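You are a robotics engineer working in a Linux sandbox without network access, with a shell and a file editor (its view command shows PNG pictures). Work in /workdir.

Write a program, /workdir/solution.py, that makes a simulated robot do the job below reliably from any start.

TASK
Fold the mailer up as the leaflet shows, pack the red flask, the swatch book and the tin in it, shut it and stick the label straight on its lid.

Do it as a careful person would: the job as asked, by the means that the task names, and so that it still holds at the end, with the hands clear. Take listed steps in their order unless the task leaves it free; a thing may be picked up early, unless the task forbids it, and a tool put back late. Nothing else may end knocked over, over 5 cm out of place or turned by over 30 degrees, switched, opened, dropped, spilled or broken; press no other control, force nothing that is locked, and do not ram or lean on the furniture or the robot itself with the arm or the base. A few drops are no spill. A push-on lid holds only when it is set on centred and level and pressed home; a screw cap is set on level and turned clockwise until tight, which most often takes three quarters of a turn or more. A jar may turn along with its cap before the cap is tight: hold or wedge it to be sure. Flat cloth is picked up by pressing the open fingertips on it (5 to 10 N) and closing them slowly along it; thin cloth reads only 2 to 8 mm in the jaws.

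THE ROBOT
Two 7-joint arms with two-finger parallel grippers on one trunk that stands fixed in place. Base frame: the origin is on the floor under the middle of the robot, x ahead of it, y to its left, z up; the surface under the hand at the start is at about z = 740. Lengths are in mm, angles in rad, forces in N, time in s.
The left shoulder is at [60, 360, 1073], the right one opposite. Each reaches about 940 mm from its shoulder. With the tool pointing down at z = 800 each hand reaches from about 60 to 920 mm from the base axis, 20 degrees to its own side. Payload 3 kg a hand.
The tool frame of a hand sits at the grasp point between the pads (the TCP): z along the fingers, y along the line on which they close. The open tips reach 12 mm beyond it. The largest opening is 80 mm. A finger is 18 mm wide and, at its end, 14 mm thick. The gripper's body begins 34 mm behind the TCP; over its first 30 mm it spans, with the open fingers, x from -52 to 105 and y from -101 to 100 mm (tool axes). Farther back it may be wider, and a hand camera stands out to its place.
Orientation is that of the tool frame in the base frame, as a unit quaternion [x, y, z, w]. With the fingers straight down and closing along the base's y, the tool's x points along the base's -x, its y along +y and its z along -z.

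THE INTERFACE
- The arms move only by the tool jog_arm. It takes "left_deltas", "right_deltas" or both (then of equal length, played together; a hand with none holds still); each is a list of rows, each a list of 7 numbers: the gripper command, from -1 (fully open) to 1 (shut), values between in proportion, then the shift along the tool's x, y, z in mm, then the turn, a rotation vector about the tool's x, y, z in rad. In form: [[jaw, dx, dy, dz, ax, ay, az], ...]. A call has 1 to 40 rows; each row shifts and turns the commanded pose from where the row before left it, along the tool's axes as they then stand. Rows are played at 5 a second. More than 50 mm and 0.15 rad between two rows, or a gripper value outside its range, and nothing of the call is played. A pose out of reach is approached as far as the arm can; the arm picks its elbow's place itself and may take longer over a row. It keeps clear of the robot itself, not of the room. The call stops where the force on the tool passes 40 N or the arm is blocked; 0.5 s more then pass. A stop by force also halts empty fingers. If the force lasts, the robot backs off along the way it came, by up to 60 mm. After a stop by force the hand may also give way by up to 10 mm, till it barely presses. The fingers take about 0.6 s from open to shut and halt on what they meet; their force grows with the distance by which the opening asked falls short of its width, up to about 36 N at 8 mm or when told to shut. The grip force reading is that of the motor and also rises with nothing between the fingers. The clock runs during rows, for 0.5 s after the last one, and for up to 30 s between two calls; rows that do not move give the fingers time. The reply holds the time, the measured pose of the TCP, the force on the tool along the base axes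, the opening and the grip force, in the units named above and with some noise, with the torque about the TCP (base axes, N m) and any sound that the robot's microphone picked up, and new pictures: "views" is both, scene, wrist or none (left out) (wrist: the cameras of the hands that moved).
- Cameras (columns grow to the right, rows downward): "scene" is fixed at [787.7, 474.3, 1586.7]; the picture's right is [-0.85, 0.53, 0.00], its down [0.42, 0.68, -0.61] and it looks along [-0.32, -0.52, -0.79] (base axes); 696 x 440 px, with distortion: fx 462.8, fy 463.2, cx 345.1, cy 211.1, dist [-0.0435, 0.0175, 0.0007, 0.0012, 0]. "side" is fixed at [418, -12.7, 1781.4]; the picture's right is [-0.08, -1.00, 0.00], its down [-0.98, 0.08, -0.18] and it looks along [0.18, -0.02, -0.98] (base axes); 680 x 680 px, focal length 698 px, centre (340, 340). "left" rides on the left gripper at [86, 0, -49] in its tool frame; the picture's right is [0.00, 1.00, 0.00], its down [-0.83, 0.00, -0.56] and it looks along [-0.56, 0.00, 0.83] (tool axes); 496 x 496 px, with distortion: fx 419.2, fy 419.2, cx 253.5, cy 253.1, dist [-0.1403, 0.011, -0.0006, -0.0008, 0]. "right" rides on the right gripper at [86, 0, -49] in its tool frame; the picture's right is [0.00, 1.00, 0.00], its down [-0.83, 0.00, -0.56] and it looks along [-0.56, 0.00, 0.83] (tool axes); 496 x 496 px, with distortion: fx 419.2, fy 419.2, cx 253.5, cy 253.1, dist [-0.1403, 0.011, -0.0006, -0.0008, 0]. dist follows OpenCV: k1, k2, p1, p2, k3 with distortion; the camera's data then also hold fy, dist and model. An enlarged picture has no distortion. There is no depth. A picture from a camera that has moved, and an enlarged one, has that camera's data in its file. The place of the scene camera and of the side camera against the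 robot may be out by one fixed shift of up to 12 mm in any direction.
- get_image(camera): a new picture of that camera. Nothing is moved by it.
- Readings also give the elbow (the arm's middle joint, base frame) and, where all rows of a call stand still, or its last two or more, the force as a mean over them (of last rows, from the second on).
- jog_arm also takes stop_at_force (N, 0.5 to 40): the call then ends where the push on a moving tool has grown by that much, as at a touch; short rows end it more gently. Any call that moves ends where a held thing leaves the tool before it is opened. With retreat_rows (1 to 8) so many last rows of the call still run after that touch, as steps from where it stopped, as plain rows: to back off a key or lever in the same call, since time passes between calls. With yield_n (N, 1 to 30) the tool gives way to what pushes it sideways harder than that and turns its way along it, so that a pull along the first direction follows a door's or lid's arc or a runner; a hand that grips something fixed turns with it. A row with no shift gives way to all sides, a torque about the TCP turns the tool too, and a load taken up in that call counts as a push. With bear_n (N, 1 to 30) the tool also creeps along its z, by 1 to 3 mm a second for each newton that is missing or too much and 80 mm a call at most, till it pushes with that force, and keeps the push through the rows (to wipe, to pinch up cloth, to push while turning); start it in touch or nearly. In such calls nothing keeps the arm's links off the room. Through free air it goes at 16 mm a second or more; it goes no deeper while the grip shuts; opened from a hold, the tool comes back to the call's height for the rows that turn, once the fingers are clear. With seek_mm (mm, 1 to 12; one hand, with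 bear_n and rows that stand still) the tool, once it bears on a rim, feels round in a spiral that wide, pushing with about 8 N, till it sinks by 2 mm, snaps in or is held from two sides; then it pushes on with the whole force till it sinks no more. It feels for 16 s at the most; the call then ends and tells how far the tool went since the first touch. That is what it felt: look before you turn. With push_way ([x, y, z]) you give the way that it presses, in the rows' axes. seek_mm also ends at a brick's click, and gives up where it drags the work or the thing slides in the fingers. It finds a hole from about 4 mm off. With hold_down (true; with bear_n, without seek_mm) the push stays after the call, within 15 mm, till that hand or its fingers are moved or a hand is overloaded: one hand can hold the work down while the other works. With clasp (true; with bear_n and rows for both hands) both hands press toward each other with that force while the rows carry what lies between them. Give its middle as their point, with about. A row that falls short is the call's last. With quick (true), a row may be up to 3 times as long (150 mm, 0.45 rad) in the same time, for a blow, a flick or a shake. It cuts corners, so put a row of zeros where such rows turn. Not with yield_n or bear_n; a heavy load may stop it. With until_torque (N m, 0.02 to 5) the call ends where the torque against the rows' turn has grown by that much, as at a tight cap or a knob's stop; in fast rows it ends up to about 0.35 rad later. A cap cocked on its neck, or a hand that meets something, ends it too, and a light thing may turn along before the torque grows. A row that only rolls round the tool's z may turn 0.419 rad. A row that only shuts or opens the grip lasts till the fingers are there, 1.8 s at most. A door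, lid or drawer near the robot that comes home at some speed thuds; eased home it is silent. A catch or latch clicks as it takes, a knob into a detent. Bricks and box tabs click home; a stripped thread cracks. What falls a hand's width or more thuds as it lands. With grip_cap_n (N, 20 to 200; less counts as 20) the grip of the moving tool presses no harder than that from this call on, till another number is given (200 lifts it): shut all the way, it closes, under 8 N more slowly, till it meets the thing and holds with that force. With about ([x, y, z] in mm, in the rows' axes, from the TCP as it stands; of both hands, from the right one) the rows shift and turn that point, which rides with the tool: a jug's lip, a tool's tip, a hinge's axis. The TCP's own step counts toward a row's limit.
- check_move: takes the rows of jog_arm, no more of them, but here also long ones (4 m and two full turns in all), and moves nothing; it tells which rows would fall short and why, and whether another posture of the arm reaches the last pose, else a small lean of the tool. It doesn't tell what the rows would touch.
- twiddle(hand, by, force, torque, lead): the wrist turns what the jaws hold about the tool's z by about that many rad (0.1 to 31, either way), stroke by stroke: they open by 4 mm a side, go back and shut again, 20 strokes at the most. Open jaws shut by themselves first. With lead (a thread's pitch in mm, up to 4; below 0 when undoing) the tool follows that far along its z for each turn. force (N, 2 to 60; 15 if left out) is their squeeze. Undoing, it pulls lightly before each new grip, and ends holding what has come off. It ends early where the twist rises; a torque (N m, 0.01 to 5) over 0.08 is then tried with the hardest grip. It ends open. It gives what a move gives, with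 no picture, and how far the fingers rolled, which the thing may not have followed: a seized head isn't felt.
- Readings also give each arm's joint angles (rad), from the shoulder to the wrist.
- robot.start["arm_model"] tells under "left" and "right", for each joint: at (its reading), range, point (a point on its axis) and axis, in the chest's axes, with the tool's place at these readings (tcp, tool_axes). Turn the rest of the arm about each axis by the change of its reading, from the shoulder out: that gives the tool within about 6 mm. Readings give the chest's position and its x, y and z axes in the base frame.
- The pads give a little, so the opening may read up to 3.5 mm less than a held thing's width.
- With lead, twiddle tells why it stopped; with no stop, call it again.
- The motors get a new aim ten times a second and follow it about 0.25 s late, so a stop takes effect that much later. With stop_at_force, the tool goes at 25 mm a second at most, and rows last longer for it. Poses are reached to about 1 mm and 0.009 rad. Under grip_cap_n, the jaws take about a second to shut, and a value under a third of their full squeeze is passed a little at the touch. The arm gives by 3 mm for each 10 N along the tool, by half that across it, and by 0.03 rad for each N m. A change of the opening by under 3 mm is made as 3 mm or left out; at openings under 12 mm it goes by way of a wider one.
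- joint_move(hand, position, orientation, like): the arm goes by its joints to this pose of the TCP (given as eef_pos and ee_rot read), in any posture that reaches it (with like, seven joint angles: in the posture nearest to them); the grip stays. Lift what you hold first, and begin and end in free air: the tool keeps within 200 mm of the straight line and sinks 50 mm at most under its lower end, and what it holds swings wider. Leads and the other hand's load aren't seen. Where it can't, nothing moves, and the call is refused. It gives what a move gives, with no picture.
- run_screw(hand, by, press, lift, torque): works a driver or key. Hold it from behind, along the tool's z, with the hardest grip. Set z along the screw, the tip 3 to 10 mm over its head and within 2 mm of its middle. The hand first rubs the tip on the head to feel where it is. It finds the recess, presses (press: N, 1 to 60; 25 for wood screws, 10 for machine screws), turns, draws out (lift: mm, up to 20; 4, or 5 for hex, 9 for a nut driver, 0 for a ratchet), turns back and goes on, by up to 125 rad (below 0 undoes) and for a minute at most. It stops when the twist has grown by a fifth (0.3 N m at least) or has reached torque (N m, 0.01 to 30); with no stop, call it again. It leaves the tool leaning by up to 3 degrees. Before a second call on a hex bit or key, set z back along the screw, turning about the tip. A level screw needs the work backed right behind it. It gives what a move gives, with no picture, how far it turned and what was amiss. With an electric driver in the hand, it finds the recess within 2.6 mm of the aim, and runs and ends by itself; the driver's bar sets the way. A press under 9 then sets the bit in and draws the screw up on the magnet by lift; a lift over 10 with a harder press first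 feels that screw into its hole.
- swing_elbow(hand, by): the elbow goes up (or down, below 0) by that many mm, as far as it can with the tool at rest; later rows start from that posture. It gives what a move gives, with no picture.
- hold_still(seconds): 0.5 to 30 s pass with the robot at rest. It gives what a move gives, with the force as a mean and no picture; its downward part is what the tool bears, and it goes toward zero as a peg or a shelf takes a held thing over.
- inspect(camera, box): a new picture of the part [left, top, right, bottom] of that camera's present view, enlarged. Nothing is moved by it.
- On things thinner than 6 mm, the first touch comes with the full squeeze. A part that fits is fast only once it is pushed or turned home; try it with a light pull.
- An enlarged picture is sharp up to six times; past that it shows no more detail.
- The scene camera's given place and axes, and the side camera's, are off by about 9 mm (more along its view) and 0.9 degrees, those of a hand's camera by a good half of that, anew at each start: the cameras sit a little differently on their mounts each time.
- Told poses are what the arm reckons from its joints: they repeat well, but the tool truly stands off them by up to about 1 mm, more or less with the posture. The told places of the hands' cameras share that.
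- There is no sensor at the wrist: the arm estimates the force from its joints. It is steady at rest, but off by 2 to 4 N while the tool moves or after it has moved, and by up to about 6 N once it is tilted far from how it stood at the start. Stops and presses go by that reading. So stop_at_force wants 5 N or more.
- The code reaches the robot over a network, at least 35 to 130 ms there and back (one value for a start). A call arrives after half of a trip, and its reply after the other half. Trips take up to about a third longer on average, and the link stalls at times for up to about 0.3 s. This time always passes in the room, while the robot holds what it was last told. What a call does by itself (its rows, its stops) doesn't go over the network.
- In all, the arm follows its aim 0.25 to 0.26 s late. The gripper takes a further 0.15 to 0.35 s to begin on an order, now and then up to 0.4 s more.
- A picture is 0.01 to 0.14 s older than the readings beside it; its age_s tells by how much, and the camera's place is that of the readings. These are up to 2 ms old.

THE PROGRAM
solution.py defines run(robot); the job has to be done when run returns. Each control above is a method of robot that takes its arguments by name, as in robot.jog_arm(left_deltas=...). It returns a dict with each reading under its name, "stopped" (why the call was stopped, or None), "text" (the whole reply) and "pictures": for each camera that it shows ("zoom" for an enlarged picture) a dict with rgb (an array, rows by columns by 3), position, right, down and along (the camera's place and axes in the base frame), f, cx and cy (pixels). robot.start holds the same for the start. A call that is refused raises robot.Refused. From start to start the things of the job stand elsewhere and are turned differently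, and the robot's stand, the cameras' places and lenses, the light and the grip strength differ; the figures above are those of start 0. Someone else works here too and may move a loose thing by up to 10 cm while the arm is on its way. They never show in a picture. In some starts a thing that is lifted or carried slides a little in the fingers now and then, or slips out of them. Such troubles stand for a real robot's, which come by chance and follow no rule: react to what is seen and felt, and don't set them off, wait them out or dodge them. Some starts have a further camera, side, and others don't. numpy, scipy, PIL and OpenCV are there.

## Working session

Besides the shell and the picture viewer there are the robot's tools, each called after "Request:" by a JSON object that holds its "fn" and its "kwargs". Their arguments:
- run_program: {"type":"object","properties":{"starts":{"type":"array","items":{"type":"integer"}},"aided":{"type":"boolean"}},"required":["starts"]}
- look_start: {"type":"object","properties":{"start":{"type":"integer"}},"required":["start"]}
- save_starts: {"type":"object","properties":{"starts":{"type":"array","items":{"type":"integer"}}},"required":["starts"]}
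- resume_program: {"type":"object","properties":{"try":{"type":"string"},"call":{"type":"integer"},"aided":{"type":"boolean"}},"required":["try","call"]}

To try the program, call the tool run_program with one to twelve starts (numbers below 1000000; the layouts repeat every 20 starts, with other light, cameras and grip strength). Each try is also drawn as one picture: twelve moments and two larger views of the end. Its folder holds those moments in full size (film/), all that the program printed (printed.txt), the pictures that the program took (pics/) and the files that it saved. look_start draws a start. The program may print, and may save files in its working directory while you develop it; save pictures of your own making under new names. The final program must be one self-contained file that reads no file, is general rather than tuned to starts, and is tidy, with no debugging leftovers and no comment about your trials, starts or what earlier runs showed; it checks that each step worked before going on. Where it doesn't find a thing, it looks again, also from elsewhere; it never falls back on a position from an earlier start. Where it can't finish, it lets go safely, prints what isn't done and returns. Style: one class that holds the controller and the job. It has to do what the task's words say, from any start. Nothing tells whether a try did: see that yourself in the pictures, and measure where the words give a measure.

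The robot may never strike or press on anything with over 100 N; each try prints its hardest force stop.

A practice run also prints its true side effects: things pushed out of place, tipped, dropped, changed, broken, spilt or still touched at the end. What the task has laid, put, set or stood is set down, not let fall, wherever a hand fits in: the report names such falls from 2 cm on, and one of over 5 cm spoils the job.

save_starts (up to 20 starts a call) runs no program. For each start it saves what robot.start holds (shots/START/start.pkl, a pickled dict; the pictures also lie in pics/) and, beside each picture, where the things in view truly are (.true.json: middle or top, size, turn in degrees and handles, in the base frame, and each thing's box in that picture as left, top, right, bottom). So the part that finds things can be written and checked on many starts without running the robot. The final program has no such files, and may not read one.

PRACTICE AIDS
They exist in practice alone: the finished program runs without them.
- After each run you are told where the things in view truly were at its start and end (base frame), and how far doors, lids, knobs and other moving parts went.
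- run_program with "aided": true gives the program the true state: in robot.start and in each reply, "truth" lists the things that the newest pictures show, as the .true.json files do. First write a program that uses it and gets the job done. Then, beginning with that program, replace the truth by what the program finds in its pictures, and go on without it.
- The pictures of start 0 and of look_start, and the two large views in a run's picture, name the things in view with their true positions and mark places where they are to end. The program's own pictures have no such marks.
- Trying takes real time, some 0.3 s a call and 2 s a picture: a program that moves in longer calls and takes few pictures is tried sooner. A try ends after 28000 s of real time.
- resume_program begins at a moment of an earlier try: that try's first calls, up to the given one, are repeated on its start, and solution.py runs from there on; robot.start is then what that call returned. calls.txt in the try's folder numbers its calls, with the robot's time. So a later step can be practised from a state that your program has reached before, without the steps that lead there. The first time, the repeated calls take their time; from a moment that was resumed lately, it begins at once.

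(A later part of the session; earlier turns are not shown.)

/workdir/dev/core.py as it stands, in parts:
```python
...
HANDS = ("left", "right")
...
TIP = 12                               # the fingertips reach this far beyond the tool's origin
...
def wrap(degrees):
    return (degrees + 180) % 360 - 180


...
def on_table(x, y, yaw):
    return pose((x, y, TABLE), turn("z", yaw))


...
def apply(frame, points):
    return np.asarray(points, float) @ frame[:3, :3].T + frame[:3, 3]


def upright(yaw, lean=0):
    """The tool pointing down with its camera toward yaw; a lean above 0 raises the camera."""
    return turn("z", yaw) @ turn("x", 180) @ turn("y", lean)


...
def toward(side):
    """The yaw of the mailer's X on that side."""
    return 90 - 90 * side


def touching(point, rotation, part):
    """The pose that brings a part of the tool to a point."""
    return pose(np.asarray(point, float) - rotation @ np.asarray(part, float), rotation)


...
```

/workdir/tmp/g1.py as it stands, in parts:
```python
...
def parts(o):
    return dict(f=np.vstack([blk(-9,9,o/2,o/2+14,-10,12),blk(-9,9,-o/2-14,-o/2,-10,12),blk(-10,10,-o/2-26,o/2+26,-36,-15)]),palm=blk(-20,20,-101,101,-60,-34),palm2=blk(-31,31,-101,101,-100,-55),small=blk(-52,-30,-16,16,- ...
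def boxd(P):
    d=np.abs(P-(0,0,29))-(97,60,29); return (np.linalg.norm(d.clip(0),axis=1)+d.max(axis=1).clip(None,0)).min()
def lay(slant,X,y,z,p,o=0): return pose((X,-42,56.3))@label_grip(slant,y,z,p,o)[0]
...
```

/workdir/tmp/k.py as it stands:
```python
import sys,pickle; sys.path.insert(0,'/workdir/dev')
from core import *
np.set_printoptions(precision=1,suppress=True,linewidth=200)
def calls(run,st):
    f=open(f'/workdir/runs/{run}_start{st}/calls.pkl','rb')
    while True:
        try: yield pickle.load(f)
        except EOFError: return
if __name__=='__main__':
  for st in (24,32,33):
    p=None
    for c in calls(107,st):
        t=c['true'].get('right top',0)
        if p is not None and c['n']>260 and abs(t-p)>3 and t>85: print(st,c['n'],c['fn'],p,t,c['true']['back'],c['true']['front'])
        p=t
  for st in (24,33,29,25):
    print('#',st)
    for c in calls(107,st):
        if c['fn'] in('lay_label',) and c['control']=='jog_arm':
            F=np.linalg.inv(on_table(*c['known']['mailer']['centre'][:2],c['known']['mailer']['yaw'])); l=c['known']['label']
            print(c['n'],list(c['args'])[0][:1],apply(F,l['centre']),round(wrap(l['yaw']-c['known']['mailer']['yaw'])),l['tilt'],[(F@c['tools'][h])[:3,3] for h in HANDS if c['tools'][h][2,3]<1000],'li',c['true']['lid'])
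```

```bash
cd /workdir; cat > tmp/g2.py <<'EOF'
from g1 import *
def pr(slant,X,x,y,z,tilt,yaw):
    side=-np.sign(slant); return touching((X+side*x,y,z),upright(toward(-side)+side*yaw,tilt),(-9,0,TIP))
for slant in (35,50,58):
    A={k:apply(lay(slant,22,12.5,22,60,16),v) for k,v in parts(16).items()}
    for tilt,yaw,x in ((60,0,8),(52,0,16),(52,15,16),(52,25,16),(50,15,20),(60,45,8),(60,45,14),(65,50,10),(60,60,10)):
        B={k:apply(pr(slant,22,x,20,56,tilt,yaw),v) for k,v in parts(0).items()}
        d=sorted((round(cKDTree(a).query(b)[0].min()),i,j) for i,a in A.items() for j,b in B.items())[:3]
        print(slant,tilt,yaw,x,d, round(boxd(B['small']),1),round(boxd(B['palm'])))
EOF
cd tmp; python g2.py; cd ..; python - <<'EOF'
import sys; sys.path.insert(0,'tmp')
from k import *
for st in (25,28,34,29,26,31,24):
    print('#',st)
    for c in calls(107,st):
        if c['fn'] in('lay_label','press_label') and c['control']=='jog_arm':
            F=np.linalg.inv(on_table(*c['known']['mailer']['centre'][:2],c['known']['mailer']['yaw'])); l=c['known']['label']
            last=(c['n'],list(c['args'])[0][:1],apply(F,l['centre']),round(wrap(l['yaw']-c['known']['mailer']['yaw'])),l['tilt'],[(F@c['tools'][h])[:3,3] for h in HANDS if c['tools'][h][2,3]<1000],'li',c['true']['lid'])
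            if st in(25,29): print(*last)
    print(*last, l)
EOF
```

```text
35 60 0 8 [(7, 'palm2', 'cam'), (8, 'f', 'f'), (12, 'palm', 'cam')] -9.7 11
35 52 0 16 [(1, 'palm2', 'cam'), (4, 'palm', 'cam'), (11, 'f', 'f')] 0.4 18
35 52 15 16 [(1, 'palm2', 'cam'), (2, 'palm', 'cam'), (13, 'f', 'f')] 0.4 18
35 52 25 16 [(1, 'palm2', 'cam'), (2, 'palm', 'cam'), (14, 'f', 'f')] 0.4 18
35 50 15 20 [(1, 'palm2', 'cam'), (2, 'palm', 'cam'), (15, 'f', 'f')] 3.0 19
35 60 45 8 [(1, 'palm', 'cam'), (2, 'palm2', 'cam'), (12, 'f', 'f')] -2.6 11
35 60 45 14 [(2, 'palm2', 'cam'), (4, 'palm', 'cam'), (15, 'f', 'f')] -2.6 11
35 65 50 10 [(4, 'palm', 'cam'), (5, 'palm2', 'cam'), (14, 'f', 'f')] -0.1 7
35 60 60 10 [(1, 'palm', 'cam'), (1, 'palm2', 'cam'), (13, 'f', 'f')] 9.0 11
50 60 0 8 [(6, 'f', 'f'), (22, 'f', 'palm'), (22, 'palm', 'cam')] -9.7 11
50 52 0 16 [(9, 'f', 'f'), (13, 'palm2', 'cam'), (14, 'palm', 'cam')] 0.4 18
50 52 15 16 [(9, 'palm2', 'cam'), (10, 'f', 'f'), (12, 'palm', 'cam')] 0.4 18
50 52 25 16 [(6, 'palm2', 'cam'), (11, 'palm', 'cam'), (12, 'f', 'f')] 0.4 18
50 50 15 20 [(8, 'palm2', 'cam'), (12, 'palm', 'cam'), (13, 'f', 'f')] 3.0 19
50 60 45 8 [(9, 'palm', 'cam'), (10, 'f', 'f'), (10, 'palm2', 'cam')] -2.6 11
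50 60 45 14 [(13, 'f', 'f'), (15, 'palm', 'cam'), (15, 'palm2', 'cam')] -2.6 11
50 65 50 10 [(12, 'f', 'f'), (14, 'palm', 'cam'), (18, 'palm2', 'cam')] -0.1 7
50 60 60 10 [(7, 'palm', 'cam'), (11, 'palm2', 'cam'), (12, 'f', 'f')] 9.0 11
58 60 0 8 [(5, 'f', 'f'), (21, 'f', 'palm'), (27, 'palm', 'cam')] -9.7 11
58 52 0 16 [(8, 'f', 'f'), (20, 'palm', 'cam'), (21, 'palm2', 'cam')] 0.4 18
58 52 15 16 [(9, 'f', 'f'), (16, 'palm2', 'cam'), (17, 'palm', 'cam')] 0.4 18
58 52 25 16 [(10, 'f', 'f'), (15, 'palm2', 'cam'), (16, 'palm', 'cam')] 0.4 18
58 50 15 20 [(11, 'f', 'f'), (16, 'palm2', 'cam'), (17, 'palm', 'cam')] 3.0 19
58 60 45 8 [(9, 'f', 'f'), (15, 'palm', 'cam'), (19, 'palm2', 'cam')] -2.6 11
58 60 45 14 [(12, 'f', 'f'), (20, 'palm', 'cam'), (24, 'palm2', 'cam')] -2.6 11
58 65 50 10 [(11, 'f', 'f'), (20, 'palm', 'cam'), (26, 'palm2', 'cam')] -0.1 7
58 60 60 10 [(11, 'f', 'f'), (13, 'palm', 'cam'), (19, 'palm2', 'cam')] 9.0 11
# 25
560 r [ 24.6   6.1 140. ] 1 43 [array([ 23. , -21.3, 166.7])] li 78.6
561 r [24.2  7.  92. ] 0 43 [array([ 22.4, -20.7, 118.2])] li 78.6
562 r [24.   5.2 66. ] 1 2 [array([ 22.2, -25.8,  78.5])] li 91.2
564 l [24.   5.2 66. ] 1 2 [array([-85. ,  21.7, 143.9]), array([ 22.3, -26.1,  78.6])] li 91.2
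565 l [23.1  7.  67. ] 1 2 [array([ 6.5, 25.3, 78.1]), array([ 22. , -25.1,  78.6])] li 91.3
566 l [22.6  5.7 66. ] 1 3 [array([ 6.2, 25.1, 74.3]), array([ 21.1, -25.5,  78.6])] li 91.4
567 r [22.1  4.4 70. ] 1 25 [array([ 6.2, 25.1, 74.3]), array([ 21.2, -18.5,  82.2])] li 91.5
568 r [22.8  0.3 63. ] 1 10 [array([ 6.2, 25.1, 74.3]), array([ 21.2, -32.9,  80.4])] li 91.5
569 r [22.8  0.3 56. ] 1 2 [array([ 6.2, 25.1, 74.3]), array([ 21.9, -42.6,  80.5])] li 91.5
570 r [23.3 -0.6 56. ] 1 2 [array([ 6.6, 24.2, 74.2]), array([  23.6, -121.7,  191.1])] li 91.5
571 l [22.8  0.3 56. ] 1 2 [array([15.3,  1.5, 79.7]), array([  22.5, -120.7,  190.9])] li 91.4
572 l [23.3 -0.6 56. ] 1 2 [array([16.6,  0.9, 73.8]), array([  23.2, -121.9,  191.1])] li 91.5
573 l [24.2 -0.2 56. ] 1 2 [array([ 17.8, -22.2,  79.5]), array([  23.8, -121.2,  191. ])] li 91.5
574 l [24.2 -0.2 56. ] 1 2 [array([ 18.1, -22.3,  73. ]), array([  24.1, -121.4,  191.1])] li 91.5
575 l [23.3 -0.6 56. ] 1 2 [array([-65.8,   2.3, 203.6]), array([  23.8, -121.2,  191. ])] li 91.5
575 l [23.3 -0.6 56. ] 1 2 [array([-65.8,   2.3, 203.6]), array([  23.8, -121.2,  191. ])] li 91.5 {'name': 'label', 'centre': [387.0, 99.0, 796.0], 'size': [56.0, 76.0, 0.0], 'yaw': -113.0, 'tilt': 2, 'foot_top_z': [794.0, 798.0]}
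# 28
590 r [21.3 -5.6 56. ] 0 2 [array([  30. , -125.1,  190.7]), array([117.4,  -0.2, 204.3])] li 91.3 {'name': 'label', 'centre': [436.0, -110.0, 796.0], 'size': [56.0, 76.0, 0.0], 'yaw': -78.0, 'tilt': 2, 'foot_top_z': [794.0, 798.0]}
# 34
617 r [21.3 -4.9 56. ] -1 2 [array([  30.6, -124.6,  189.6]), array([117.5,  -0.4, 203.1])] li 91.5 {'name': 'label', 'centre': [466.0, 47.0, 796.0], 'size': [56.0, 76.0, 0.0], 'yaw': -94.0, 'tilt': 2, 'foot_top_z': [794.0, 798.0]}
# 29
546 l [145.4   8.9 282. ] 19 68 [] li 88.3
547 l [ 29.7  10.8 244. ] -2 37 [] li 88.3
548 l [ 23.8   9.8 242. ] -2 41 [] li 88.3
549 l [ 20.7  16.4 142. ] -2 40 [array([ 18.5, -11.7, 165.3])] li 88.3
550 l [19.2 19.2 94. ] -2 41 [array([ 17.1,  -8.8, 117.6])] li 88.4
551 l [17.5 14.6 69. ] 0 4 [array([ 15.5, -16.8,  77.7])] li 91.5
553 r [17.5 14.6 69. ] 0 4 [array([ 15.4, -17.1,  77.5]), array([127.8,  20.6, 144. ])] li 91.5
554 r [17.5 14.6 69. ] 0 4 [array([ 15.4, -17.1,  77.5]), array([34.3, 18.4, 77.2])] li 91.5
555 r [17.5 14.6 68. ] 0 3 [array([ 15.2, -17.1,  77.4]), array([34.2, 18. , 70.5])] li 91.5
556 l [17.5 14.6 67. ] 0 3 [array([ 15.7, -11.3,  81.2]), array([34.5, 17.4, 70.2])] li 91.5
557 l [16.5  9.3 62. ] 0 2 [array([ 15.2, -25.5,  78.8]), array([34.5, 17.4, 70.2])] li 91.5
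558 l [16.7  8.3 57. ] 0 2 [array([ 15.5, -34.9,  78.2]), array([34.4, 17.4, 70.2])] li 91.5
559 l [16.7  8.3 56. ] 0 2 [array([  17.1, -120.5,  182.7]), array([34.8, 17.1, 70.2])] li 91.5
560 r [17.5  9.5 56. ] 0 2 [array([  18.2, -119. ,  182.8]), array([27.8, -5.5, 80.1])] li 91.5
561 r [17.7  8.5 56. ] 0 2 [array([  18.5, -120.3,  182.9]), array([28.1, -5.7, 75.3])] li 91.5
562 r [16.7  8.3 56. ] 0 2 [array([  18.5, -119.9,  182.8]), array([ 28.8, -28.7,  79.6])] li 91.5
563 r [17.7  8.5 56. ] -1 2 [array([  24.6, -119.8,  182.8]), array([ 35.6, -29.4,  69.2])] li 91.5
564 r [17.7  8.5 56. ] -1 2 [array([  24.5, -119.6,  182.7]), array([116.4,  -1. , 203.4])] li 91.5
564 r [17.7  8.5 56. ] -1 2 [array([  24.5, -119.6,  182.7]), array([116.4,  -1. , 203.4])] li 91.5 {'name': 'label', 'centre': [543.0, 47.0, 796.0], 'size': [56.0, 76.0, 0.0], 'yaw': -102.0, 'tilt': 2, 'foot_top_z': [794.0, 798.0]}
# 26
563 r [22.1 -0.9 56. ] 0 2 [array([  29.8, -122. ,  190.8]), array([118.1,   2.4, 203.4])] li 91.5 {'name': 'label', 'centre': [478.0, 71.0, 796.0], 'size': [56.0, 76.0, 0.0], 'yaw': -106.0, 'tilt': 2, 'foot_top_z': [794.0, 798.0]}
# 31
556 r [23.5 -0.5 56. ] 0 2 [array([  28.8, -121.4,  189.4]), array([116.5,   3.7, 203.3])] li 91.5 {'name': 'label', 'centre': [563.0, -14.0, 796.0], 'size': [56.0, 76.0, 0.0], 'yaw': -101.0, 'tilt': 2, 'foot_top_z': [794.0, 798.0]}
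# 24
563 l [527.6 -17.4 258. ] 93 90 [array([-68.6,  -0.5, 203.5])] li 91.5 {'name': 'label', 'centre': [488.0, -515.0, 998.0], 'size': [56.0, 76.0, 0.0], 'yaw': 0.0, 'tilt': 90, 'foot_top_z': [953.0, 1043.0]}
```

```bash
cd /workdir; for s in 25 31 36 26 29 34; do echo "# $s"; grep -n "shut:" runs/107_start$s/trace.txt | tail -8 | sed -E 's/ (lfe|lbe|rfe|rbe|lwa|rwa|lt|rt|ll|rl|fr)=[-0-9]+//g' | cut -c1-170; grep -A3 "== 12" runs/107_start$s/log.txt | cut -c1-200 | grep look | tail -1;  done
```

```text
# 25
639:[525] t=1077 shut:1805 l:[-102    0   66] F[-2  3 12] o60 r:[  1 -24 107] F[-2 -2  3] o56 | rwi=94 tu=95 li=54 ba=91 lwi=98 err [ 1.7 -1.4  0.2] jog gap 121
640:[526] t=1079 shut:1805 l:[-102    0   66] F[-2  3 12] o60 r:[  0 -18  98] F[-2 -3  4] o56 | rwi=94 tu=108 li=58 ba=91 lwi=98 err [ 1.7 -1.4  0.2] jog gap 116
641:[527] t=1081 shut:1805 l:[-102    0   66] F[-2  3 12] o60 r:[  0 -17  95] F[ 0 -2  6] o56 | rwi=94 tu=112 li=60 ba=91 lwi=98 err [ 1.7 -1.4  0.2] jog gap 115
642:[528] t=1083 shut:1805 l:[-102    0   66] F[-2  3 12] o60 r:[  0 -20  90] F[0 1 6] o57 | rwi=94 tu=110 li=66 ba=91 lwi=98 err [ 1.7 -1.4  0.2] jog gap 114
643:[529] t=1086 shut:1807 l:[-102    0   66] F[-3  3 11] o60 r:[  1 -31  79] F[ 6  3 23] o56 | rwi=94 tu=99 li=79 ba=91 lwi=98 err [ 1.7 -1.4  0.2] jog gap 116
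644:[530] t=1092 shut:1808 l:[-102    0   66] F[-3  2 11] o60 r:[  0 -31  79] F[ 6  3 23] o56 | rwi=94 tu=99 li=79 ba=91 lwi=101 err [ 1.7 -1.4  0.2] hol gap 115
645:[531] t=1094 shut:1809 l:[-102    0   66] F[-2  2 12] o60 r:[  0 -33 128] F[ 0  1 -3] o56 | rwi=94 tu=99 li=79 ba=91 lwi=98 err [ 1.7 -1.4  0.2] jog gap 132
646:[532] t=1096 shut:1810 l:[-161    0  112] F[-1  2  2] o60 r:[  0 -33 128] F[ 0  1 -3] o56 | rwi=94 tu=99 li=79 ba=91 lwi=98 err [ 1.7 -1.4  0.2] jog gap 169
[538] t=1103 look q=0.87 tu-9 li+6 | rwi=94 tu=99 li=79 rbe=90 ba=91 lwi=98 rwa=90 rt=80 rl=99 lbe=90 lwa=90 lt=81 ll=98 fr=90 rfe=90 lfe=90 err [-0.1  0.   0.7]
# 31
601:[493] t=966 shut:1805 l:[-101    1   68] F[-2  0 19] o60 r:[ -1 -25 107] F[-1 -1  6] o56 | rwi=95 ba=90 li=54 lwi=99 tu=90 err [-0.1  0.1 -0.4] jog gap 120
602:[494] t=968 shut:1805 l:[-101    1   68] F[-2  0 18] o60 r:[ -1 -18  98] F[-2 -1  7] o56 | rwi=95 ba=90 li=58 lwi=99 tu=106 err [-0.1  0.1 -0.4] jog gap 116
603:[495] t=970 shut:1805 l:[-101    1   68] F[-2  1 18] o60 r:[ -1 -17  95] F[-1 -4 10] o56 | rwi=95 ba=90 li=61 lwi=99 tu=109 err [-0.1  0.1 -0.4] jog gap 114
604:[496] t=972 shut:1805 l:[-101    1   68] F[-2  0 18] o60 r:[ -1 -20  90] F[-1  0  9] o57 | rwi=95 ba=90 li=67 lwi=99 tu=107 err [-0.1  0.1 -0.4] jog gap 113
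605:[497] t=975 shut:1807 l:[-101    1   68] F[-2  1 18] o60 r:[  0 -31  79] F[ 6  1 25] o56 | rwi=95 ba=90 li=79 lwi=100 tu=98 err [-0.1  0.1 -0.4] jog gap 115
606:[498] t=981 shut:1808 l:[-101    1   68] F[-2  1 18] o60 r:[  0 -31  79] F[ 5  1 24] o56 | rwi=95 ba=90 li=80 lwi=102 tu=98 err [-0.1  0.1 -0.4] hol gap 115
607:[499] t=982 shut:1809 l:[-101    1   68] F[-2  0 19] o60 r:[  1 -33 128] F[-1  2 -2] o56 | rwi=95 ba=90 li=79 lwi=99 tu=98 err [-0.1  0.1 -0.4] jog gap 132
608:[500] t=984 shut:1810 l:[-160    0  112] F[-2  1  2] o60 r:[  1 -33 128] F[-1  2 -1] o56 | rwi=95 ba=90 li=79 lwi=99 tu=98 err [-0.1  0.1 -0.4] jog gap 170
[506] t=991 look q=0.97 li+6 tu-8 | ll=97 lt=82 lwa=90 lfe=90 rl=101 rt=78 rbe=90 rwa=90 lbe=90 rwi=95 rfe=90 ba=91 li=79 fr=90 lwi=99 tu=98 err [-0.1  0.8 -0.3]
# 36
585:[479] t=971 shut:1805 l:[-101    1   68] F[-1  4 23] o60 r:[  0 -25 108] F[ 1 -2  4] o56 | tu=92 li=53 lwi=98 rwi=95 ba=90 err [ 0.5 -0.7 -0.5] jog gap 119
586:[480] t=973 shut:1805 l:[-101    1   68] F[-1  5 22] o60 r:[ -1 -18  99] F[ 1 -4  6] o57 | tu=107 li=58 lwi=98 rwi=95 ba=90 err [ 0.5 -0.7 -0.5] jog gap 115
587:[481] t=974 shut:1805 l:[-101    1   68] F[-1  5 22] o60 r:[ -1 -17  95] F[ 1 -4  9] o57 | tu=111 li=60 lwi=98 rwi=95 ba=90 err [ 0.5 -0.7 -0.5] jog gap 114
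588:[482] t=976 shut:1805 l:[-101    1   68] F[-1  5 22] o60 r:[ -1 -20  90] F[3 0 7] o57 | tu=109 li=66 lwi=98 rwi=95 ba=90 err [ 0.5 -0.7 -0.5] jog gap 113
589:[483] t=980 shut:1807 l:[-101    1   68] F[-2  5 22] o60 r:[  0 -31  79] F[ 9 -1 23] o56 | tu=99 li=79 lwi=98 rwi=95 ba=90 err [ 0.5 -0.7 -0.5] jog gap 115
590:[484] t=986 shut:1808 l:[-101    1   68] F[-2  5 22] o60 r:[  0 -31  79] F[ 9 -1 22] o56 | tu=98 li=79 lwi=101 rwi=95 ba=90 err [-0.5 -0.6 -0.5] hol gap 115
591:[485] t=987 shut:1809 l:[-101    1   68] F[-2  5 23] o60 r:[  0 -33 128] F[1 0 0] o56 | tu=99 li=79 lwi=98 rwi=95 ba=90 err [-0.5 -0.6 -0.5] jog gap 130
592:[486] t=989 shut:1810 l:[-161    0  110] F[0 2 2] o60 r:[  0 -33 128] F[1 0 0] o56 | tu=99 li=79 lwi=98 rwi=95 ba=90 err [-0.5 -0.6 -0.5] jog gap 171
[492] t=995 look q=0.97 tu-9 li+7 | tu=99 li=79 lwi=98 rwi=95 ba=91 lbe=90 rbe=90 ll=96 lwa=90 lt=83 rwa=90 rt=79 fr=90 rl=100 lfe=90 rfe=90 err [-0.5  0.1 -0.3]
# 26
606:[500] t=997 shut:1805 l:[-101    1   68] F[-2 -1 15] o60 r:[ -1 -25 107] F[-1 -2  5] o56 | rwi=96 li=53 ba=91 tu=93 lwi=97 err [ 0.1 -0.5 -0.3] jog gap 120
607:[501] t=999 shut:1805 l:[-101    1   68] F[-2 -1 15] o60 r:[ -1 -18  98] F[ 1 -3  6] o57 | rwi=96 li=58 ba=91 tu=108 lwi=97 err [ 0.1 -0.5 -0.3] jog gap 116
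608:[502] t=1000 shut:1805 l:[-101    1   68] F[-2  0 15] o60 r:[ -1 -17  94] F[ 1 -3  8] o57 | rwi=96 li=60 ba=91 tu=112 lwi=97 err [ 0.1 -0.5 -0.3] jog gap 114
609:[503] t=1002 shut:1805 l:[-102    1   68] F[-2  0 15] o60 r:[ -1 -21  90] F[-1  0  8] o57 | rwi=96 li=65 ba=91 tu=109 lwi=97 err [ 0.1 -0.5 -0.3] jog gap 113
610:[504] t=1006 shut:1807 l:[-102    1   68] F[-2 -1 15] o60 r:[  0 -33  70] F[0 3 6] o56 | rwi=96 li=88 ba=91 tu=91 lwi=96 err [ 0.1 -0.5 -0.3] jog gap 112
611:[505] t=1012 shut:1808 l:[-102    2   68] F[-2 -1 15] o60 r:[  0 -33  70] F[0 3 6] o56 | rwi=96 li=89 ba=91 tu=91 lwi=96 err [ 0.1 -0.5 -0.3] hol gap 112
612:[506] t=1013 shut:1809 l:[-102    2   68] F[-2  0 15] o60 r:[  0 -33 128] F[ 0  1 -1] o56 | rwi=96 li=89 ba=91 tu=91 lwi=96 err [ 0.1 -0.5 -0.3] jog gap 132
613:[507] t=1015 shut:1810 l:[-161    0  111] F[ 0  0 -4] o60 r:[ -1 -33 128] F[ 0  1 -1] o56 | rwi=96 li=89 ba=91 tu=91 lwi=96 err [ 0.1 -0.5 -0.3] jog gap 170
[513] t=1021 look q=0.99  | rwi=96 rbe=90 rl=99 rt=81 rwa=90 li=89 ba=91 tu=91 rfe=90 lbe=90 lwi=96 lwa=90 lt=81 ll=98 fr=89 lfe=90 err [-0.1 -0.5 -0.2]
# 29
631:[512] t=1058 shut:1805 l:[-102    1   68] F[ 0  0 14] o60 r:[ -1 -25 108] F[ 2 -1  5] o56 | ba=91 rwi=96 li=53 lwi=97 tu=91 err [0.6 0.  0.3] jog gap 118
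632:[513] t=1060 shut:1805 l:[-102    1   68] F[ 0  0 14] o60 r:[ -1 -18  99] F[ 2 -2  6] o56 | ba=91 rwi=96 li=58 lwi=97 tu=105 err [0.6 0.  0.3] jog gap 115
633:[514] t=1061 shut:1805 l:[-102    1   68] F[-1  0 14] o60 r:[ -1 -18  96] F[ 3 -3 10] o56 | ba=91 rwi=96 li=60 lwi=97 tu=108 err [0.6 0.  0.3] jog gap 114
634:[515] t=1063 shut:1805 l:[-102    1   68] F[-1  0 14] o60 r:[ -1 -21  90] F[ 2 -1  8] o56 | ba=91 rwi=96 li=66 lwi=97 tu=106 err [0.6 0.  0.3] jog gap 113
635:[516] t=1067 shut:1807 l:[-102    1   68] F[-1  0 14] o60 r:[  0 -34  70] F[3 2 3] o56 | ba=91 rwi=96 li=88 lwi=95 tu=91 err [0.6 0.  0.3] jog gap 111
636:[517] t=1072 shut:1808 l:[-102    1   68] F[-1  0 14] o60 r:[  0 -34  70] F[2 2 3] o56 | ba=91 rwi=96 li=88 lwi=95 tu=91 err [0.6 0.  0.3] hol gap 111
637:[518] t=1074 shut:1809 l:[-102    1   68] F[-1  0 14] o60 r:[  0 -34 128] F[-1  0  0] o56 | ba=91 rwi=96 li=88 lwi=95 tu=91 err [0.6 0.  0.3] jog gap 130
638:[519] t=1076 shut:1810 l:[-161    1  112] F[ 1 -1  2] o60 r:[  0 -33 128] F[-1  1  0] o56 | ba=91 rwi=96 li=88 lwi=95 tu=91 err [0.6 0.  0.3] jog gap 171
[525] t=1083 look q=1.00 rl-4 | rwa=90 rt=78 rl=101 rbe=90 rfe=90 ba=91 fr=89 rwi=96 li=88 ll=96 lwa=90 lbe=90 lwi=95 lt=83 lfe=90 tu=91 err [0.4 0.5 0.5]
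# 34
689:[564] t=1142 shut:1805 l:[-101    1   68] F[-5  2 22] o60 r:[  0 -25 108] F[-2 -3  6] o56 | rwi=94 tu=91 li=53 ba=90 lwi=97 err [-0.4 -0.5 -0.6] jog gap 119
690:[565] t=1144 shut:1805 l:[-101    1   68] F[-5  2 22] o60 r:[  0 -18  98] F[ 0 -3  6] o56 | rwi=94 tu=106 li=59 ba=90 lwi=97 err [-0.4 -0.5 -0.6] jog gap 115
691:[566] t=1145 shut:1805 l:[-101    1   68] F[-5  2 22] o60 r:[  0 -18  95] F[-2 -3 10] o56 | rwi=94 tu=108 li=61 ba=90 lwi=97 err [-0.4 -0.5 -0.6] jog gap 113
692:[567] t=1147 shut:1805 l:[-101    1   68] F[-5  2 22] o60 r:[  0 -21  90] F[-2 -1  9] o57 | rwi=94 tu=105 li=67 ba=90 lwi=97 err [-0.4 -0.5 -0.6] jog gap 113
693:[568] t=1151 shut:1807 l:[-101    1   68] F[-5  2 22] o60 r:[  1 -33  70] F[0 3 5] o56 | rwi=94 tu=91 li=89 ba=90 lwi=97 err [-0.4 -0.5 -0.6] jog gap 111
694:[569] t=1156 shut:1808 l:[-101    1   68] F[-5  2 22] o60 r:[  1 -33  70] F[0 3 5] o56 | rwi=94 tu=91 li=89 ba=90 lwi=97 err [-0.4 -0.5 -0.6] hol gap 111
695:[570] t=1158 shut:1809 l:[-101    1   68] F[-5  1 22] o60 r:[  0 -34 128] F[-2  0  1] o56 | rwi=94 tu=91 li=89 ba=90 lwi=97 err [-0.4 -0.5 -0.6] jog gap 130
696:[571] t=1160 shut:1810 l:[-161    0  111] F[-2  2  2] o60 r:[  0 -33 128] F[-2  0  1] o56 | rwi=94 tu=91 li=89 ba=90 lwi=97 err [-0.4 -0.5 -0.6] jog gap 171
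[577] t=1167 look q=1.00  | rwi=94 tu=91 li=89 rbe=90 ba=91 lwi=97 rwa=90 rt=80 lbe=90 lwa=90 lt=81 fr=89 ll=99 rl=99 lfe=90 rfe=90 err [-0.5 -0.2 -0.4]
```

```bash
cd /workdir; cat tmp/k3.py; cat dev/LT; dev/LT 107 25 r | head -40
```

```text
import sys; sys.path.insert(0,'/workdir/tmp')
from dry import *
for st in map(int,sys.argv[1:]):
    j=Dry(st%20 if st%20!=14 else 1); j.park('left','right'); n,d=pickle.load(open(f'/workdir/runs/107_start{st}/state13.pkl','rb'))
    for k in('place','things','edge','room'): setattr(j,k,d[k])
    print(st,j.place,j.things['label'])
    for c,sl in j.peelings():
        h,lay,then=j.laying(sl); F=on_table(*j.place)
        if np.isfinite(c): print('   ',sl,round(c),'lay %.0f'%j.plan(h,lay,(),F)[0],'with press %.0f'%j.plan(h,lay,then,F)[0])
#!/bin/bash
# LT run start side(r|l): latch trace
python - "$@" <<'PY'
import sys,re,pickle
run,st,h=sys.argv[1:4]
hand={'r':'right','l':'left'}[h]
f=open(f'/workdir/runs/{run}_start{st}/calls.pkl','rb')
T={int(l[1:l.index(']')]):l for l in open(f'/workdir/runs/{run}_start{st}/trace.txt') if l[0]=='['}
while True:
    try: c=pickle.load(f)
    except EOFError: break
    if c['fn']=='latch' and hand+'_deltas' in c['args']:
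        t=c['true']; m=re.search(h+r':\[(.*?)\] F\[(.*?)\]',T[c['n']])
        print(c['n'],'ask %.1f'%(40-40*c['args'][hand+'_deltas'][-1][0]),'o %.1f'%c['opening'][hand],' '.join(m[1].split()),'F',' '.join(m[2].split()),'| wall %.1f top %.1f lin %.1f back %.1f front %.1f be %.0f fe %.0f'%tuple(t.get(k,0) for k in (hand+' wall',hand+' top',hand+' lining','back','front',hand+' back ear',hand+' front ear')))
PY
232 ask 14.0 o 14.1 89 0 31 F -3 0 -2 | wall 90.1 top 55.9 lin 118.0 back 81.3 front 87.5 be 90 fe 90
233 ask 9.4 o 9.7 89 0 31 F 0 1 -1 | wall 90.5 top 58.1 lin 120.2 back 81.5 front 87.5 be 90 fe 90
234 ask 9.4 o 9.7 89 1 27 F 3 2 9 | wall 90.4 top 59.9 lin 119.0 back 81.7 front 87.5 be 90 fe 90
235 ask 9.4 o 10.4 89 1 26 F 7 -1 22 | wall 90.4 top 67.6 lin 110.8 back 82.4 front 87.3 be 90 fe 90
236 ask 9.4 o 10.6 89 1 26 F 7 -3 29 | wall 90.3 top 68.9 lin 109.4 back 82.6 front 87.3 be 90 fe 90
237 ask 9.4 o 10.4 89 1 26 F 7 -2 29 | wall 90.3 top 68.9 lin 109.3 back 82.6 front 87.3 be 90 fe 90
238 ask 9.4 o 10.6 89 1 26 F 8 -3 32 | wall 90.3 top 69.0 lin 109.3 back 82.7 front 87.3 be 90 fe 90
239 ask 9.4 o 10.4 89 1 26 F 8 -3 32 | wall 90.3 top 69.0 lin 109.3 back 82.7 front 87.3 be 90 fe 90
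240 ask 9.4 o 9.3 90 1 30 F 1 2 -4 | wall 90.1 top 66.2 lin 113.6 back 82.6 front 87.9 be 90 fe 90
241 ask 9.4 o 9.3 89 0 30 F 2 2 -5 | wall 90.1 top 66.1 lin 113.7 back 82.6 front 87.9 be 90 fe 90
242 ask 14.0 o 14.6 89 0 31 F -1 1 -4 | wall 89.8 top 60.8 lin 113.4 back 82.6 front 87.3 be 90 fe 90
243 ask 9.2 o 9.7 89 0 31 F 1 1 -3 | wall 90.3 top 61.1 lin 117.7 back 82.5 front 87.3 be 90 fe 90
244 ask 9.2 o 9.9 89 0 27 F 2 -1 6 | wall 90.3 top 65.3 lin 113.7 back 82.5 front 87.2 be 90 fe 90
245 ask 9.2 o 10.6 88 0 26 F 8 -3 25 | wall 90.4 top 68.9 lin 109.7 back 82.6 front 87.1 be 90 fe 90
246 ask 9.2 o 10.6 88 0 26 F 7 -3 27 | wall 90.4 top 69.0 lin 109.6 back 82.7 front 87.1 be 90 fe 90
247 ask 9.2 o 10.6 88 1 26 F 8 -4 32 | wall 90.4 top 69.1 lin 109.4 back 82.7 front 87.1 be 90 fe 90
248 ask 9.2 o 10.6 88 1 26 F 8 -4 31 | wall 90.4 top 69.1 lin 109.3 back 82.7 front 87.1 be 90 fe 90
249 ask 9.2 o 10.6 88 1 26 F 8 -4 29 | wall 90.4 top 69.1 lin 109.3 back 82.7 front 87.1 be 90 fe 90
250 ask 9.2 o 9.9 89 0 30 F 2 3 -5 | wall 90.1 top 66.4 lin 112.7 back 82.7 front 87.7 be 90 fe 90
251 ask 14.0 o 14.1 89 0 31 F -2 2 -2 | wall 89.8 top 61.3 lin 113.1 back 82.6 front 87.6 be 90 fe 90
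252 ask 9.1 o 9.1 89 0 31 F 1 3 -2 | wall 90.4 top 61.7 lin 117.9 back 82.6 front 87.5 be 90 fe 90
253 ask 9.1 o 9.3 89 1 27 F 3 2 7 | wall 90.3 top 63.7 lin 116.1 back 82.6 front 87.3 be 90 fe 90
254 ask 9.1 o 10.4 89 1 26 F 7 0 20 | wall 90.3 top 74.8 lin 104.1 back 83.0 front 87.2 be 90 fe 90
255 ask 9.1 o 10.8 88 1 25 F 8 -1 28 | wall 90.3 top 81.1 lin 99.3 back 87.8 front 87.4 be 90 fe 90
256 ask 9.1 o 9.7 89 1 25 F 2 1 0 | wall 89.7 top 82.0 lin 98.4 back 87.9 front 87.6 be 90 fe 90
257 ask 9.1 o 9.5 89 0 30 F 1 1 -5 | wall 89.6 top 82.0 lin 98.4 back 87.9 front 88.7 be 90 fe 90
258 ask 34.0 o 34.6 89 0 31 F -1 1 -1 | wall 89.5 top 80.6 lin 98.5 back 87.9 front 88.8 be 90 fe 90
305 ask 0.0 o 2.7 53 -57 36 F 4 1 -2 | wall 89.6 top 80.4 lin 98.7 back 88.1 front 88.4 be 90 fe 90
```

```bash
cd /workdir; cat > tmp/l1.py <<'EOF'
import sys,glob,re; sys.path.insert(0,'/workdir/tmp')
from k import *
for run in sys.argv[1:]:
  for d in sorted(glob.glob(f'/workdir/runs/{run}_start*')):
    st=d.split('start')[1]; out={h:[] for h in HANDS}; prev=None
    for c in calls(run,st):
        if c['fn']!='latch': continue
        h='left' if 'left_deltas' in c['args'] else 'right'; ask=40-40*c['args'][h+'_deltas'][-1][0]
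        t=c['true']
        if abs(ask-14)<.01: out[h].append([])
        elif ask<12: out[h][-1].append((ask,c['opening'][h],t[h+' top'],t[h+' lining'],t['back']))
    for h in HANDS[::-1]:
        print(st,h[0],' | '.join(f"{r[0][0]:.1f} o{r[0][1]:.1f} s{r[0][2]+r[0][3]:.0f} b{r[0][4]:.0f} n{len(r)-2} t{r[-1][2]:.0f}" for r in out[h]))
EOF
python tmp/l1.py 107
```

```text
21 r 
21 l 
23 r 9.4 o10.9 s176 b81 n6 t64 | 9.2 o9.0 s180 b82 n3 t81
23 l 9.4 o9.9 s180 b88 n0 t81
24 r 9.4 o9.9 s178 b81 n6 t66 | 9.2 o9.2 s180 b82 n3 t81
24 l 9.4 o9.9 s180 b88 n0 t82
25 r 9.4 o9.7 s178 b82 n7 t66 | 9.2 o9.7 s179 b82 n6 t66 | 9.1 o9.1 s180 b83 n5 t80
25 l 9.4 o12.3 s179 b88 n1 t81
26 r 9.4 o10.2 s177 b81 n7 t63 | 9.2 o8.9 s180 b82 n7 t64 | 9.1 o9.0 s179 b82 n7 t65 | 8.9 o8.9 s180 b83 n0 t61 | 9.2 o9.3 s179 b82 n3 t83
26 l 9.4 o9.4 s180 b88 n2 t81
28 r 9.4 o11.2 s176 b81 n7 t65 | 9.2 o9.2 s179 b82 n4 t79
28 l 9.4 o10.9 s177 b88 n6 t70 | 9.2 o10.6 s178 b88 n6 t70 | 9.1 o9.2 s180 b88 n1 t74 | 9.4 o9.6 s180 b88 n1 t80
29 r 9.4 o8.6 s179 b81 n1 t58 | 9.7 o10.2 s177 b82 n6 t65 | 9.6 o9.3 s180 b82 n4 t80
29 l 9.4 o19.2 s179 b88 n2 t83
31 r 9.4 o10.5 s175 b80 n8 t60 | 9.2 o9.2 s179 b82 n8 t81
31 l 9.4 o9.9 s180 b88 n0 t82
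32 r 9.4 o9.0 s179 b81 n8 t65 | 9.2 o9.5 s179 b83 n6 t66 | 9.1 o9.0 s180 b82 n5 t81
32 l 9.4 o10.1 s179 b88 n7 t73 | 9.2 o9.5 s180 b88 n1 t80
33 r 9.4 o8.8 s179 b81 n1 t58 | 9.7 o9.2 s179 b81 n8 t65 | 9.6 o9.0 s180 b82 n3 t86
33 l 9.4 o10.2 s178 b88 n6 t70 | 9.2 o10.0 s179 b88 n1 t80
34 r 9.4 o10.2 s178 b81 n6 t66 | 9.2 o9.2 s179 b82 n3 t82
34 l 9.4 o10.5 s178 b88 n6 t77 | 9.2 o9.5 s180 b88 n1 t80
36 r 9.4 o10.2 s177 b81 n6 t65 | 9.2 o9.6 s179 b83 n3 t79
36 l 9.4 o9.6 s180 b88 n1 t82
```

```bash
cd /workdir; cp -r src tmp/src_107; for a in "29 449 453" "32 183 189" "34 44 52" "25 66 80" "28 66 100"; do echo "## $a"; dev/T 107 $a err | cut -c1-140 | tail -14; set -- $a; grep -E "TROUBLE|!!|~\[" runs/107_start$1/log.txt | cut -c1-200 | grep -v click | head -8; done
```

```text
## 29 449 453
[449] pick_up:1311 l:[-301 29 105] F[2 0 1] o62 err [-0.3 -0.3 0.4] g 550
travel left strain 1 off 1.0 0.004 [-0. 0.4 0. 2.2 -0. 0.5 -0.5]
[450] pick_up:1312 l:[-301 29 105] F[2 0 1] o62 err [-0.3 -0.3 0.4] get gap 550
[451] pick_up:1323 l:[-300 30 48] F[1 1 2] o62 err [-0.3 -0.3 0.4] g 564
[452] pick_up:1324 l:[-300 30 30] F[1 1 3] o62 err [-0.3 -0.3 0.4] g 569
[453] l:[-300 30 30] F[1 1 3] o62 err [-0.3 -0.3 0.4] get gap 569
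  ~[94] left hand out of reach, approached as far as the arm can: row 4 (row 4: joint 5, 6 at its end (1 is at the shoulder); short by 29.0 mm and 0.0 rad)
  !![230] stopped in row 3 (right hand): the held thing left the tool; the commanded pose is now the measured one
  !![233] stopped in row 2 (right hand): the held thing left the tool; the commanded pose is now the measured one
  !![249] stopped in row 5 (right hand): the held thing left the tool; the commanded pose is now the measured one
  !![298] stopped in row 2 (left hand): the held thing left the tool; the commanded pose is now the measured one
  !![452] stopped in row 4 (left hand): the force on the tool passed its limit at 40 N (the readings are from after the stop); the commanded pose is now the measured one
[452] t=964 TROUBLE stopped in row 4 (left hand): the force on the tool passed its limit at 40 N (th l:[-300   30   30] F[1 1 3] o62 | rwa=90 rt=78 rl=101 rbe=90 rfe=90 ba=91 fr=90 rwi=96 li=-13 ll=96
  ~[547] left hand out of reach, approached as far as the arm can: row 15 (row 15: joint 2, 7 at its end (1 is at the shoulder); short by 2.0 mm and 0.052 rad)
## 32 183 189
[183] pick_up:1311 err [-0.2 -0.3 0.2] joi gap 61
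[184] pick_up:1311 r:[-294 -223 105] F[1 2 0] o62 err [-0.2 -0.3 0.2] g 71
travel right strain 3 off 0.9 0.004 [1.2 0.8 0. 1.6 -0.4 0.6 0.9]
[185] pick_up:1312 r:[-294 -223 105] F[1 2 0] o62 err [-0.2 -0.3 0.2] get gap 71
[186] pick_up:1323 r:[-294 -225 47] F[0 2 1] o62 err [-0.2 -0.3 0.2] g 71
[187] pick_up:1324 r:[-293 -224 19] F[0 1 2] o62 err [-0.2 -0.3 0.2] g 73
[188] pick_up:1325 r:[-293 -224 19] F[0 1 2] o0 err [-0.2 -0.3 0.2] g 73
[189] make_room:1256 r:[-293 -224 19] F[0 1 2] o0 err [-0.2 -0.3 0.2] get gap 73
[188] t=394 TROUBLE the tin isn't in the fingers r:[-293 -224   19] F[0 1 2] o0 | fr=82 rbe=-11 lfe=78 ba=75 li=-15 lbe=78 err [-0.2 -0.3  0.2]
  !![264] stopped in row 3 (right hand): the held thing left the tool; the commanded pose is now the measured one
  !![267] stopped in row 2 (right hand): the held thing left the tool; the commanded pose is now the measured one
  !![275] stopped in row 7 (right hand): the held thing left the tool; the commanded pose is now the measured one
  !![292] stopped in row 4 (right hand): the held thing left the tool; the commanded pose is now the measured one
  !![336] stopped in row 3 (left hand): the held thing left the tool; the commanded pose is now the measured one
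  !![338] stopped in row 3 (left hand): the held thing left the tool; the commanded pose is now the measured one
  !![339] stopped in row 1 (left hand): the held thing left the tool; the commanded pose is now the measured one
## 34 44 52
[44] feel:872 l:[28 -167 14] F[1 0 1] o80 r:[27 46 18] F[4 0 25] o80 err [-0.1 -0.2 0.4] g 142
[45] feel:872 l:[28 -167 14] F[1 -1 1] o80 r:[27 46 18] F[4 0 24] o80 err [-0.1 -0.2 0.4] g 140
[46] feel:872 l:[28 -166 15] F[0 -1 1] o80 r:[27 46 18] F[4 0 24] o80 err [-0.1 -0.2 0.4] g 139
[47] feel:872 l:[28 -165 14] F[0 -3 1] o80 r:[27 46 18] F[4 0 24] o80 err [-0.1 -0.2 0.4] g 139
[48] feel:872 l:[28 -165 14] F[0 -5 2] o79 r:[27 46 18] F[4 0 24] o80 err [-0.1 -0.2 0.4] g 138
[49] feel:872 l:[28 -164 14] F[0 -6 2] o79 r:[27 46 18] F[4 0 24] o80 err [-0.7 0.7 0.4] g 138
[50] fold_front:1494 l:[28 -145 56] F[-1 -5 1] o78 r:[27 50 18] F[2 8 24] o80 err [-1.4 3.7 0.4] g 131
[51] fold_front:1495 l:[28 -147 53] F[1 1 0] o80 r:[27 50 18] F[0 1 2] o80 err [-1.4 3.7 0.4] g 132
[52] l:[28 -147 53] F[1 1 0] o80 r:[27 50 18] F[0 1 2] o80 err [-1.4 3.7 0.4] get gap 132
  !![51] stopped in row 3 (right hand): the force on the tool passed its limit at 40 N (the readings are from after the stop); the commanded pose is now the measured one
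[51] t=84 TROUBLE stopped in row 3 (right hand): the force on the tool passed its limit at 40 N (t l:[  28 -147   53] F[1 1 0] o80 r:[27 50 18] F[0 1 2] o80 | fr=19 err [-1.4  3.7  0.4]
  !![98] stopped in row 7 (left hand): the held thing left the tool; the commanded pose is now the measured one
[98] t=187 TROUBLE stopped in row 7 (left hand): the held thing left the tool; the commanded pose i l:[-323 -129   45] F[1 3 1] o36 | fr=82 err [-0.  -0.4  0.3]
  !![270] stopped in row 5 (right hand): the held thing left the tool; the commanded pose is now the measured one
  !![273] stopped in row 3 (right hand): the held thing left the tool; the commanded pose is now the measured one
  !![275] stopped in row 3 (right hand): the held thing left the tool; the commanded pose is now the measured one
  !![277] stopped in row 3 (right hand): the held thing left the tool; the commanded pose is now the measured one
## 25 66 80
[69] approach:1082 l:[-88 -62 130] F[1 1 1] o50 err [-0. 0.2 0. ] get gap 287
[70] take_hold:1512 l:[-55 -62 36] F[2 1 2] o50 err [-0. 0.2 0. ] g 247
[71] take_hold:1513 l:[-55 -58 36] F[2 0 1] o20 err [-0. 0.2 0. ] g 247
[72] take_hold:1514 l:[-55 -58 36] F[2 1 1] o3 err [-0. 0.2 0. ] g 248
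[73] take_along:1548 l:[66 -19 39] F[2 -1 0] o3 err [43.1 58.3 60. ] g 125
[74] take_along:1550 l:[-55 -57 36] F[1 -3 0] o3 err [0.5 1.3 0. ] g 126
[75] let_go:1521 l:[-55 -58 36] F[1 -3 0] o40 err [-0.4 0.9 0. ] g 126
[76] let_go:1522 l:[-55 -58 86] F[2 -2 0] o40 err [-0.4 0.9 0. ] g 130
[77] rise:836 err [-0.4 0.9 0. ] g 162
[78] outlooks:1058 err [-0.4 0.9 0. ] joi gap 364
travel left strain 4 off 0.6 0.005 [0.6 -0.5 0.1 2.5 0. 1.2 -0.5]
[79] outlooks:1059 err [-0.4 0.9 0. ] get gap 364
[80] outlooks:1058 err [-0.4 0.9 0. ] joi gap 108
travel right strain 2 off 0.5 0.009 [0.6 -0.5 0.1 2.5 0. 1.2 -0.4]
  !![225] stopped in row 3 (right hand): the held thing left the tool; the commanded pose is now the measured one
  !![227] stopped in row 3 (right hand): the held thing left the tool; the commanded pose is now the measured one
  !![230] stopped in row 3 (right hand): the held thing left the tool; the commanded pose is now the measured one
  !![240] stopped in row 7 (right hand): the held thing left the tool; the commanded pose is now the measured one
  !![256] stopped in row 4 (right hand): the held thing left the tool; the commanded pose is now the measured one
  !![304] stopped in row 3 (left hand): the held thing left the tool; the commanded pose is now the measured one
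  ~[455] left hand out of reach, approached as far as the arm can: row 4 (row 4: the arm would meet the robot's body; short by 9.0 mm and 0.0 rad)
  ~[457] left hand out of reach, approached as far as the arm can: row 1 (row 1: the arm would meet the robot's body; short by 17.0 mm and 0.0 rad)
## 28 66 100
[91] outlooks:1059 err [-0.3 1. 0. ] get gap 349
[92] outlooks:1058 err [-0.3 1. 0. ] joi gap 111
travel right strain 2 off 0.5 0.004 [0.6 -0.6 0.1 2.6 0. 1.2 -0.5]
[93] outlooks:1059 err [-0.3 1. 0. ] get gap 111
[94] park:881 err [0.3 -0.2 0.2] joi gap 349
travel right strain 2 off 0.8 0.002 [-0.2 -0.3 -0.1 2.5 -0. 0.9 -0.3]
[95] park:881 err [0.3 -0.2 0.2] joi gap 531
travel left strain 2 off 0.3 0.004 [-0.2 -0.3 -0.1 2.5 -0. 0.9 -0.3]
[96] approach:1081 err [0.3 -0.2 0.2] joi gap 461
[97] approach:1081 r:[0 -25 100] F[0 1 1] o80 err [0.3 -0.2 0.2] g 460
travel right strain 24 off 0.6 0.006 [2. -1. -1.9 2.7 -1.7 0.5 0.3]
[98] approach:1082 r:[0 -25 100] F[0 1 1] o80 err [0.3 -0.2 0.2] get gap 460
[99] fold_back:1580 r:[0 -15 30] F[-1 2 2] o80 err [0.3 -0.2 0.2] g 453
[100] approach:1081 r:[0 -15 30] F[0 3 1] o80 err [0.3 -0.2 0.2] joi gap 295
  ~[132] right hand out of reach, approached as far as the arm can: row 1 (row 1: the arm would meet the robot's body; short by 18.0 mm and 0.0 rad)
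  ~[133] right hand out of reach, approached as far as the arm can: row 1 (row 1: the arm would meet the robot's body; short by 27.0 mm and 0.0 rad)
  ~[134] right hand out of reach, approached as far as the arm can: row 1 (row 1: the arm would meet the robot's body; short by 27.0 mm and 0.0 rad)
  ~[135] right hand out of reach, approached as far as the arm can: row 1 (row 1: the arm would meet the robot's body; short by 27.0 mm and 0.0 rad)
  ~[136] right hand out of reach, approached as far as the arm can: row 1 (row 1: the arm would meet the robot's body; short by 27.0 mm and 0.0 rad)
  !![262] stopped in row 7 (right hand): the held thing left the tool; the commanded pose is now the measured one
  !![335] stopped in row 1 (left hand): the held thing left the tool; the commanded pose is now the measured one
  ~[570] right hand out of reach, approached as far as the arm can: row 4 (row 4: the arm would meet the other arm; short by 12.0 mm and 0.087 rad)
```

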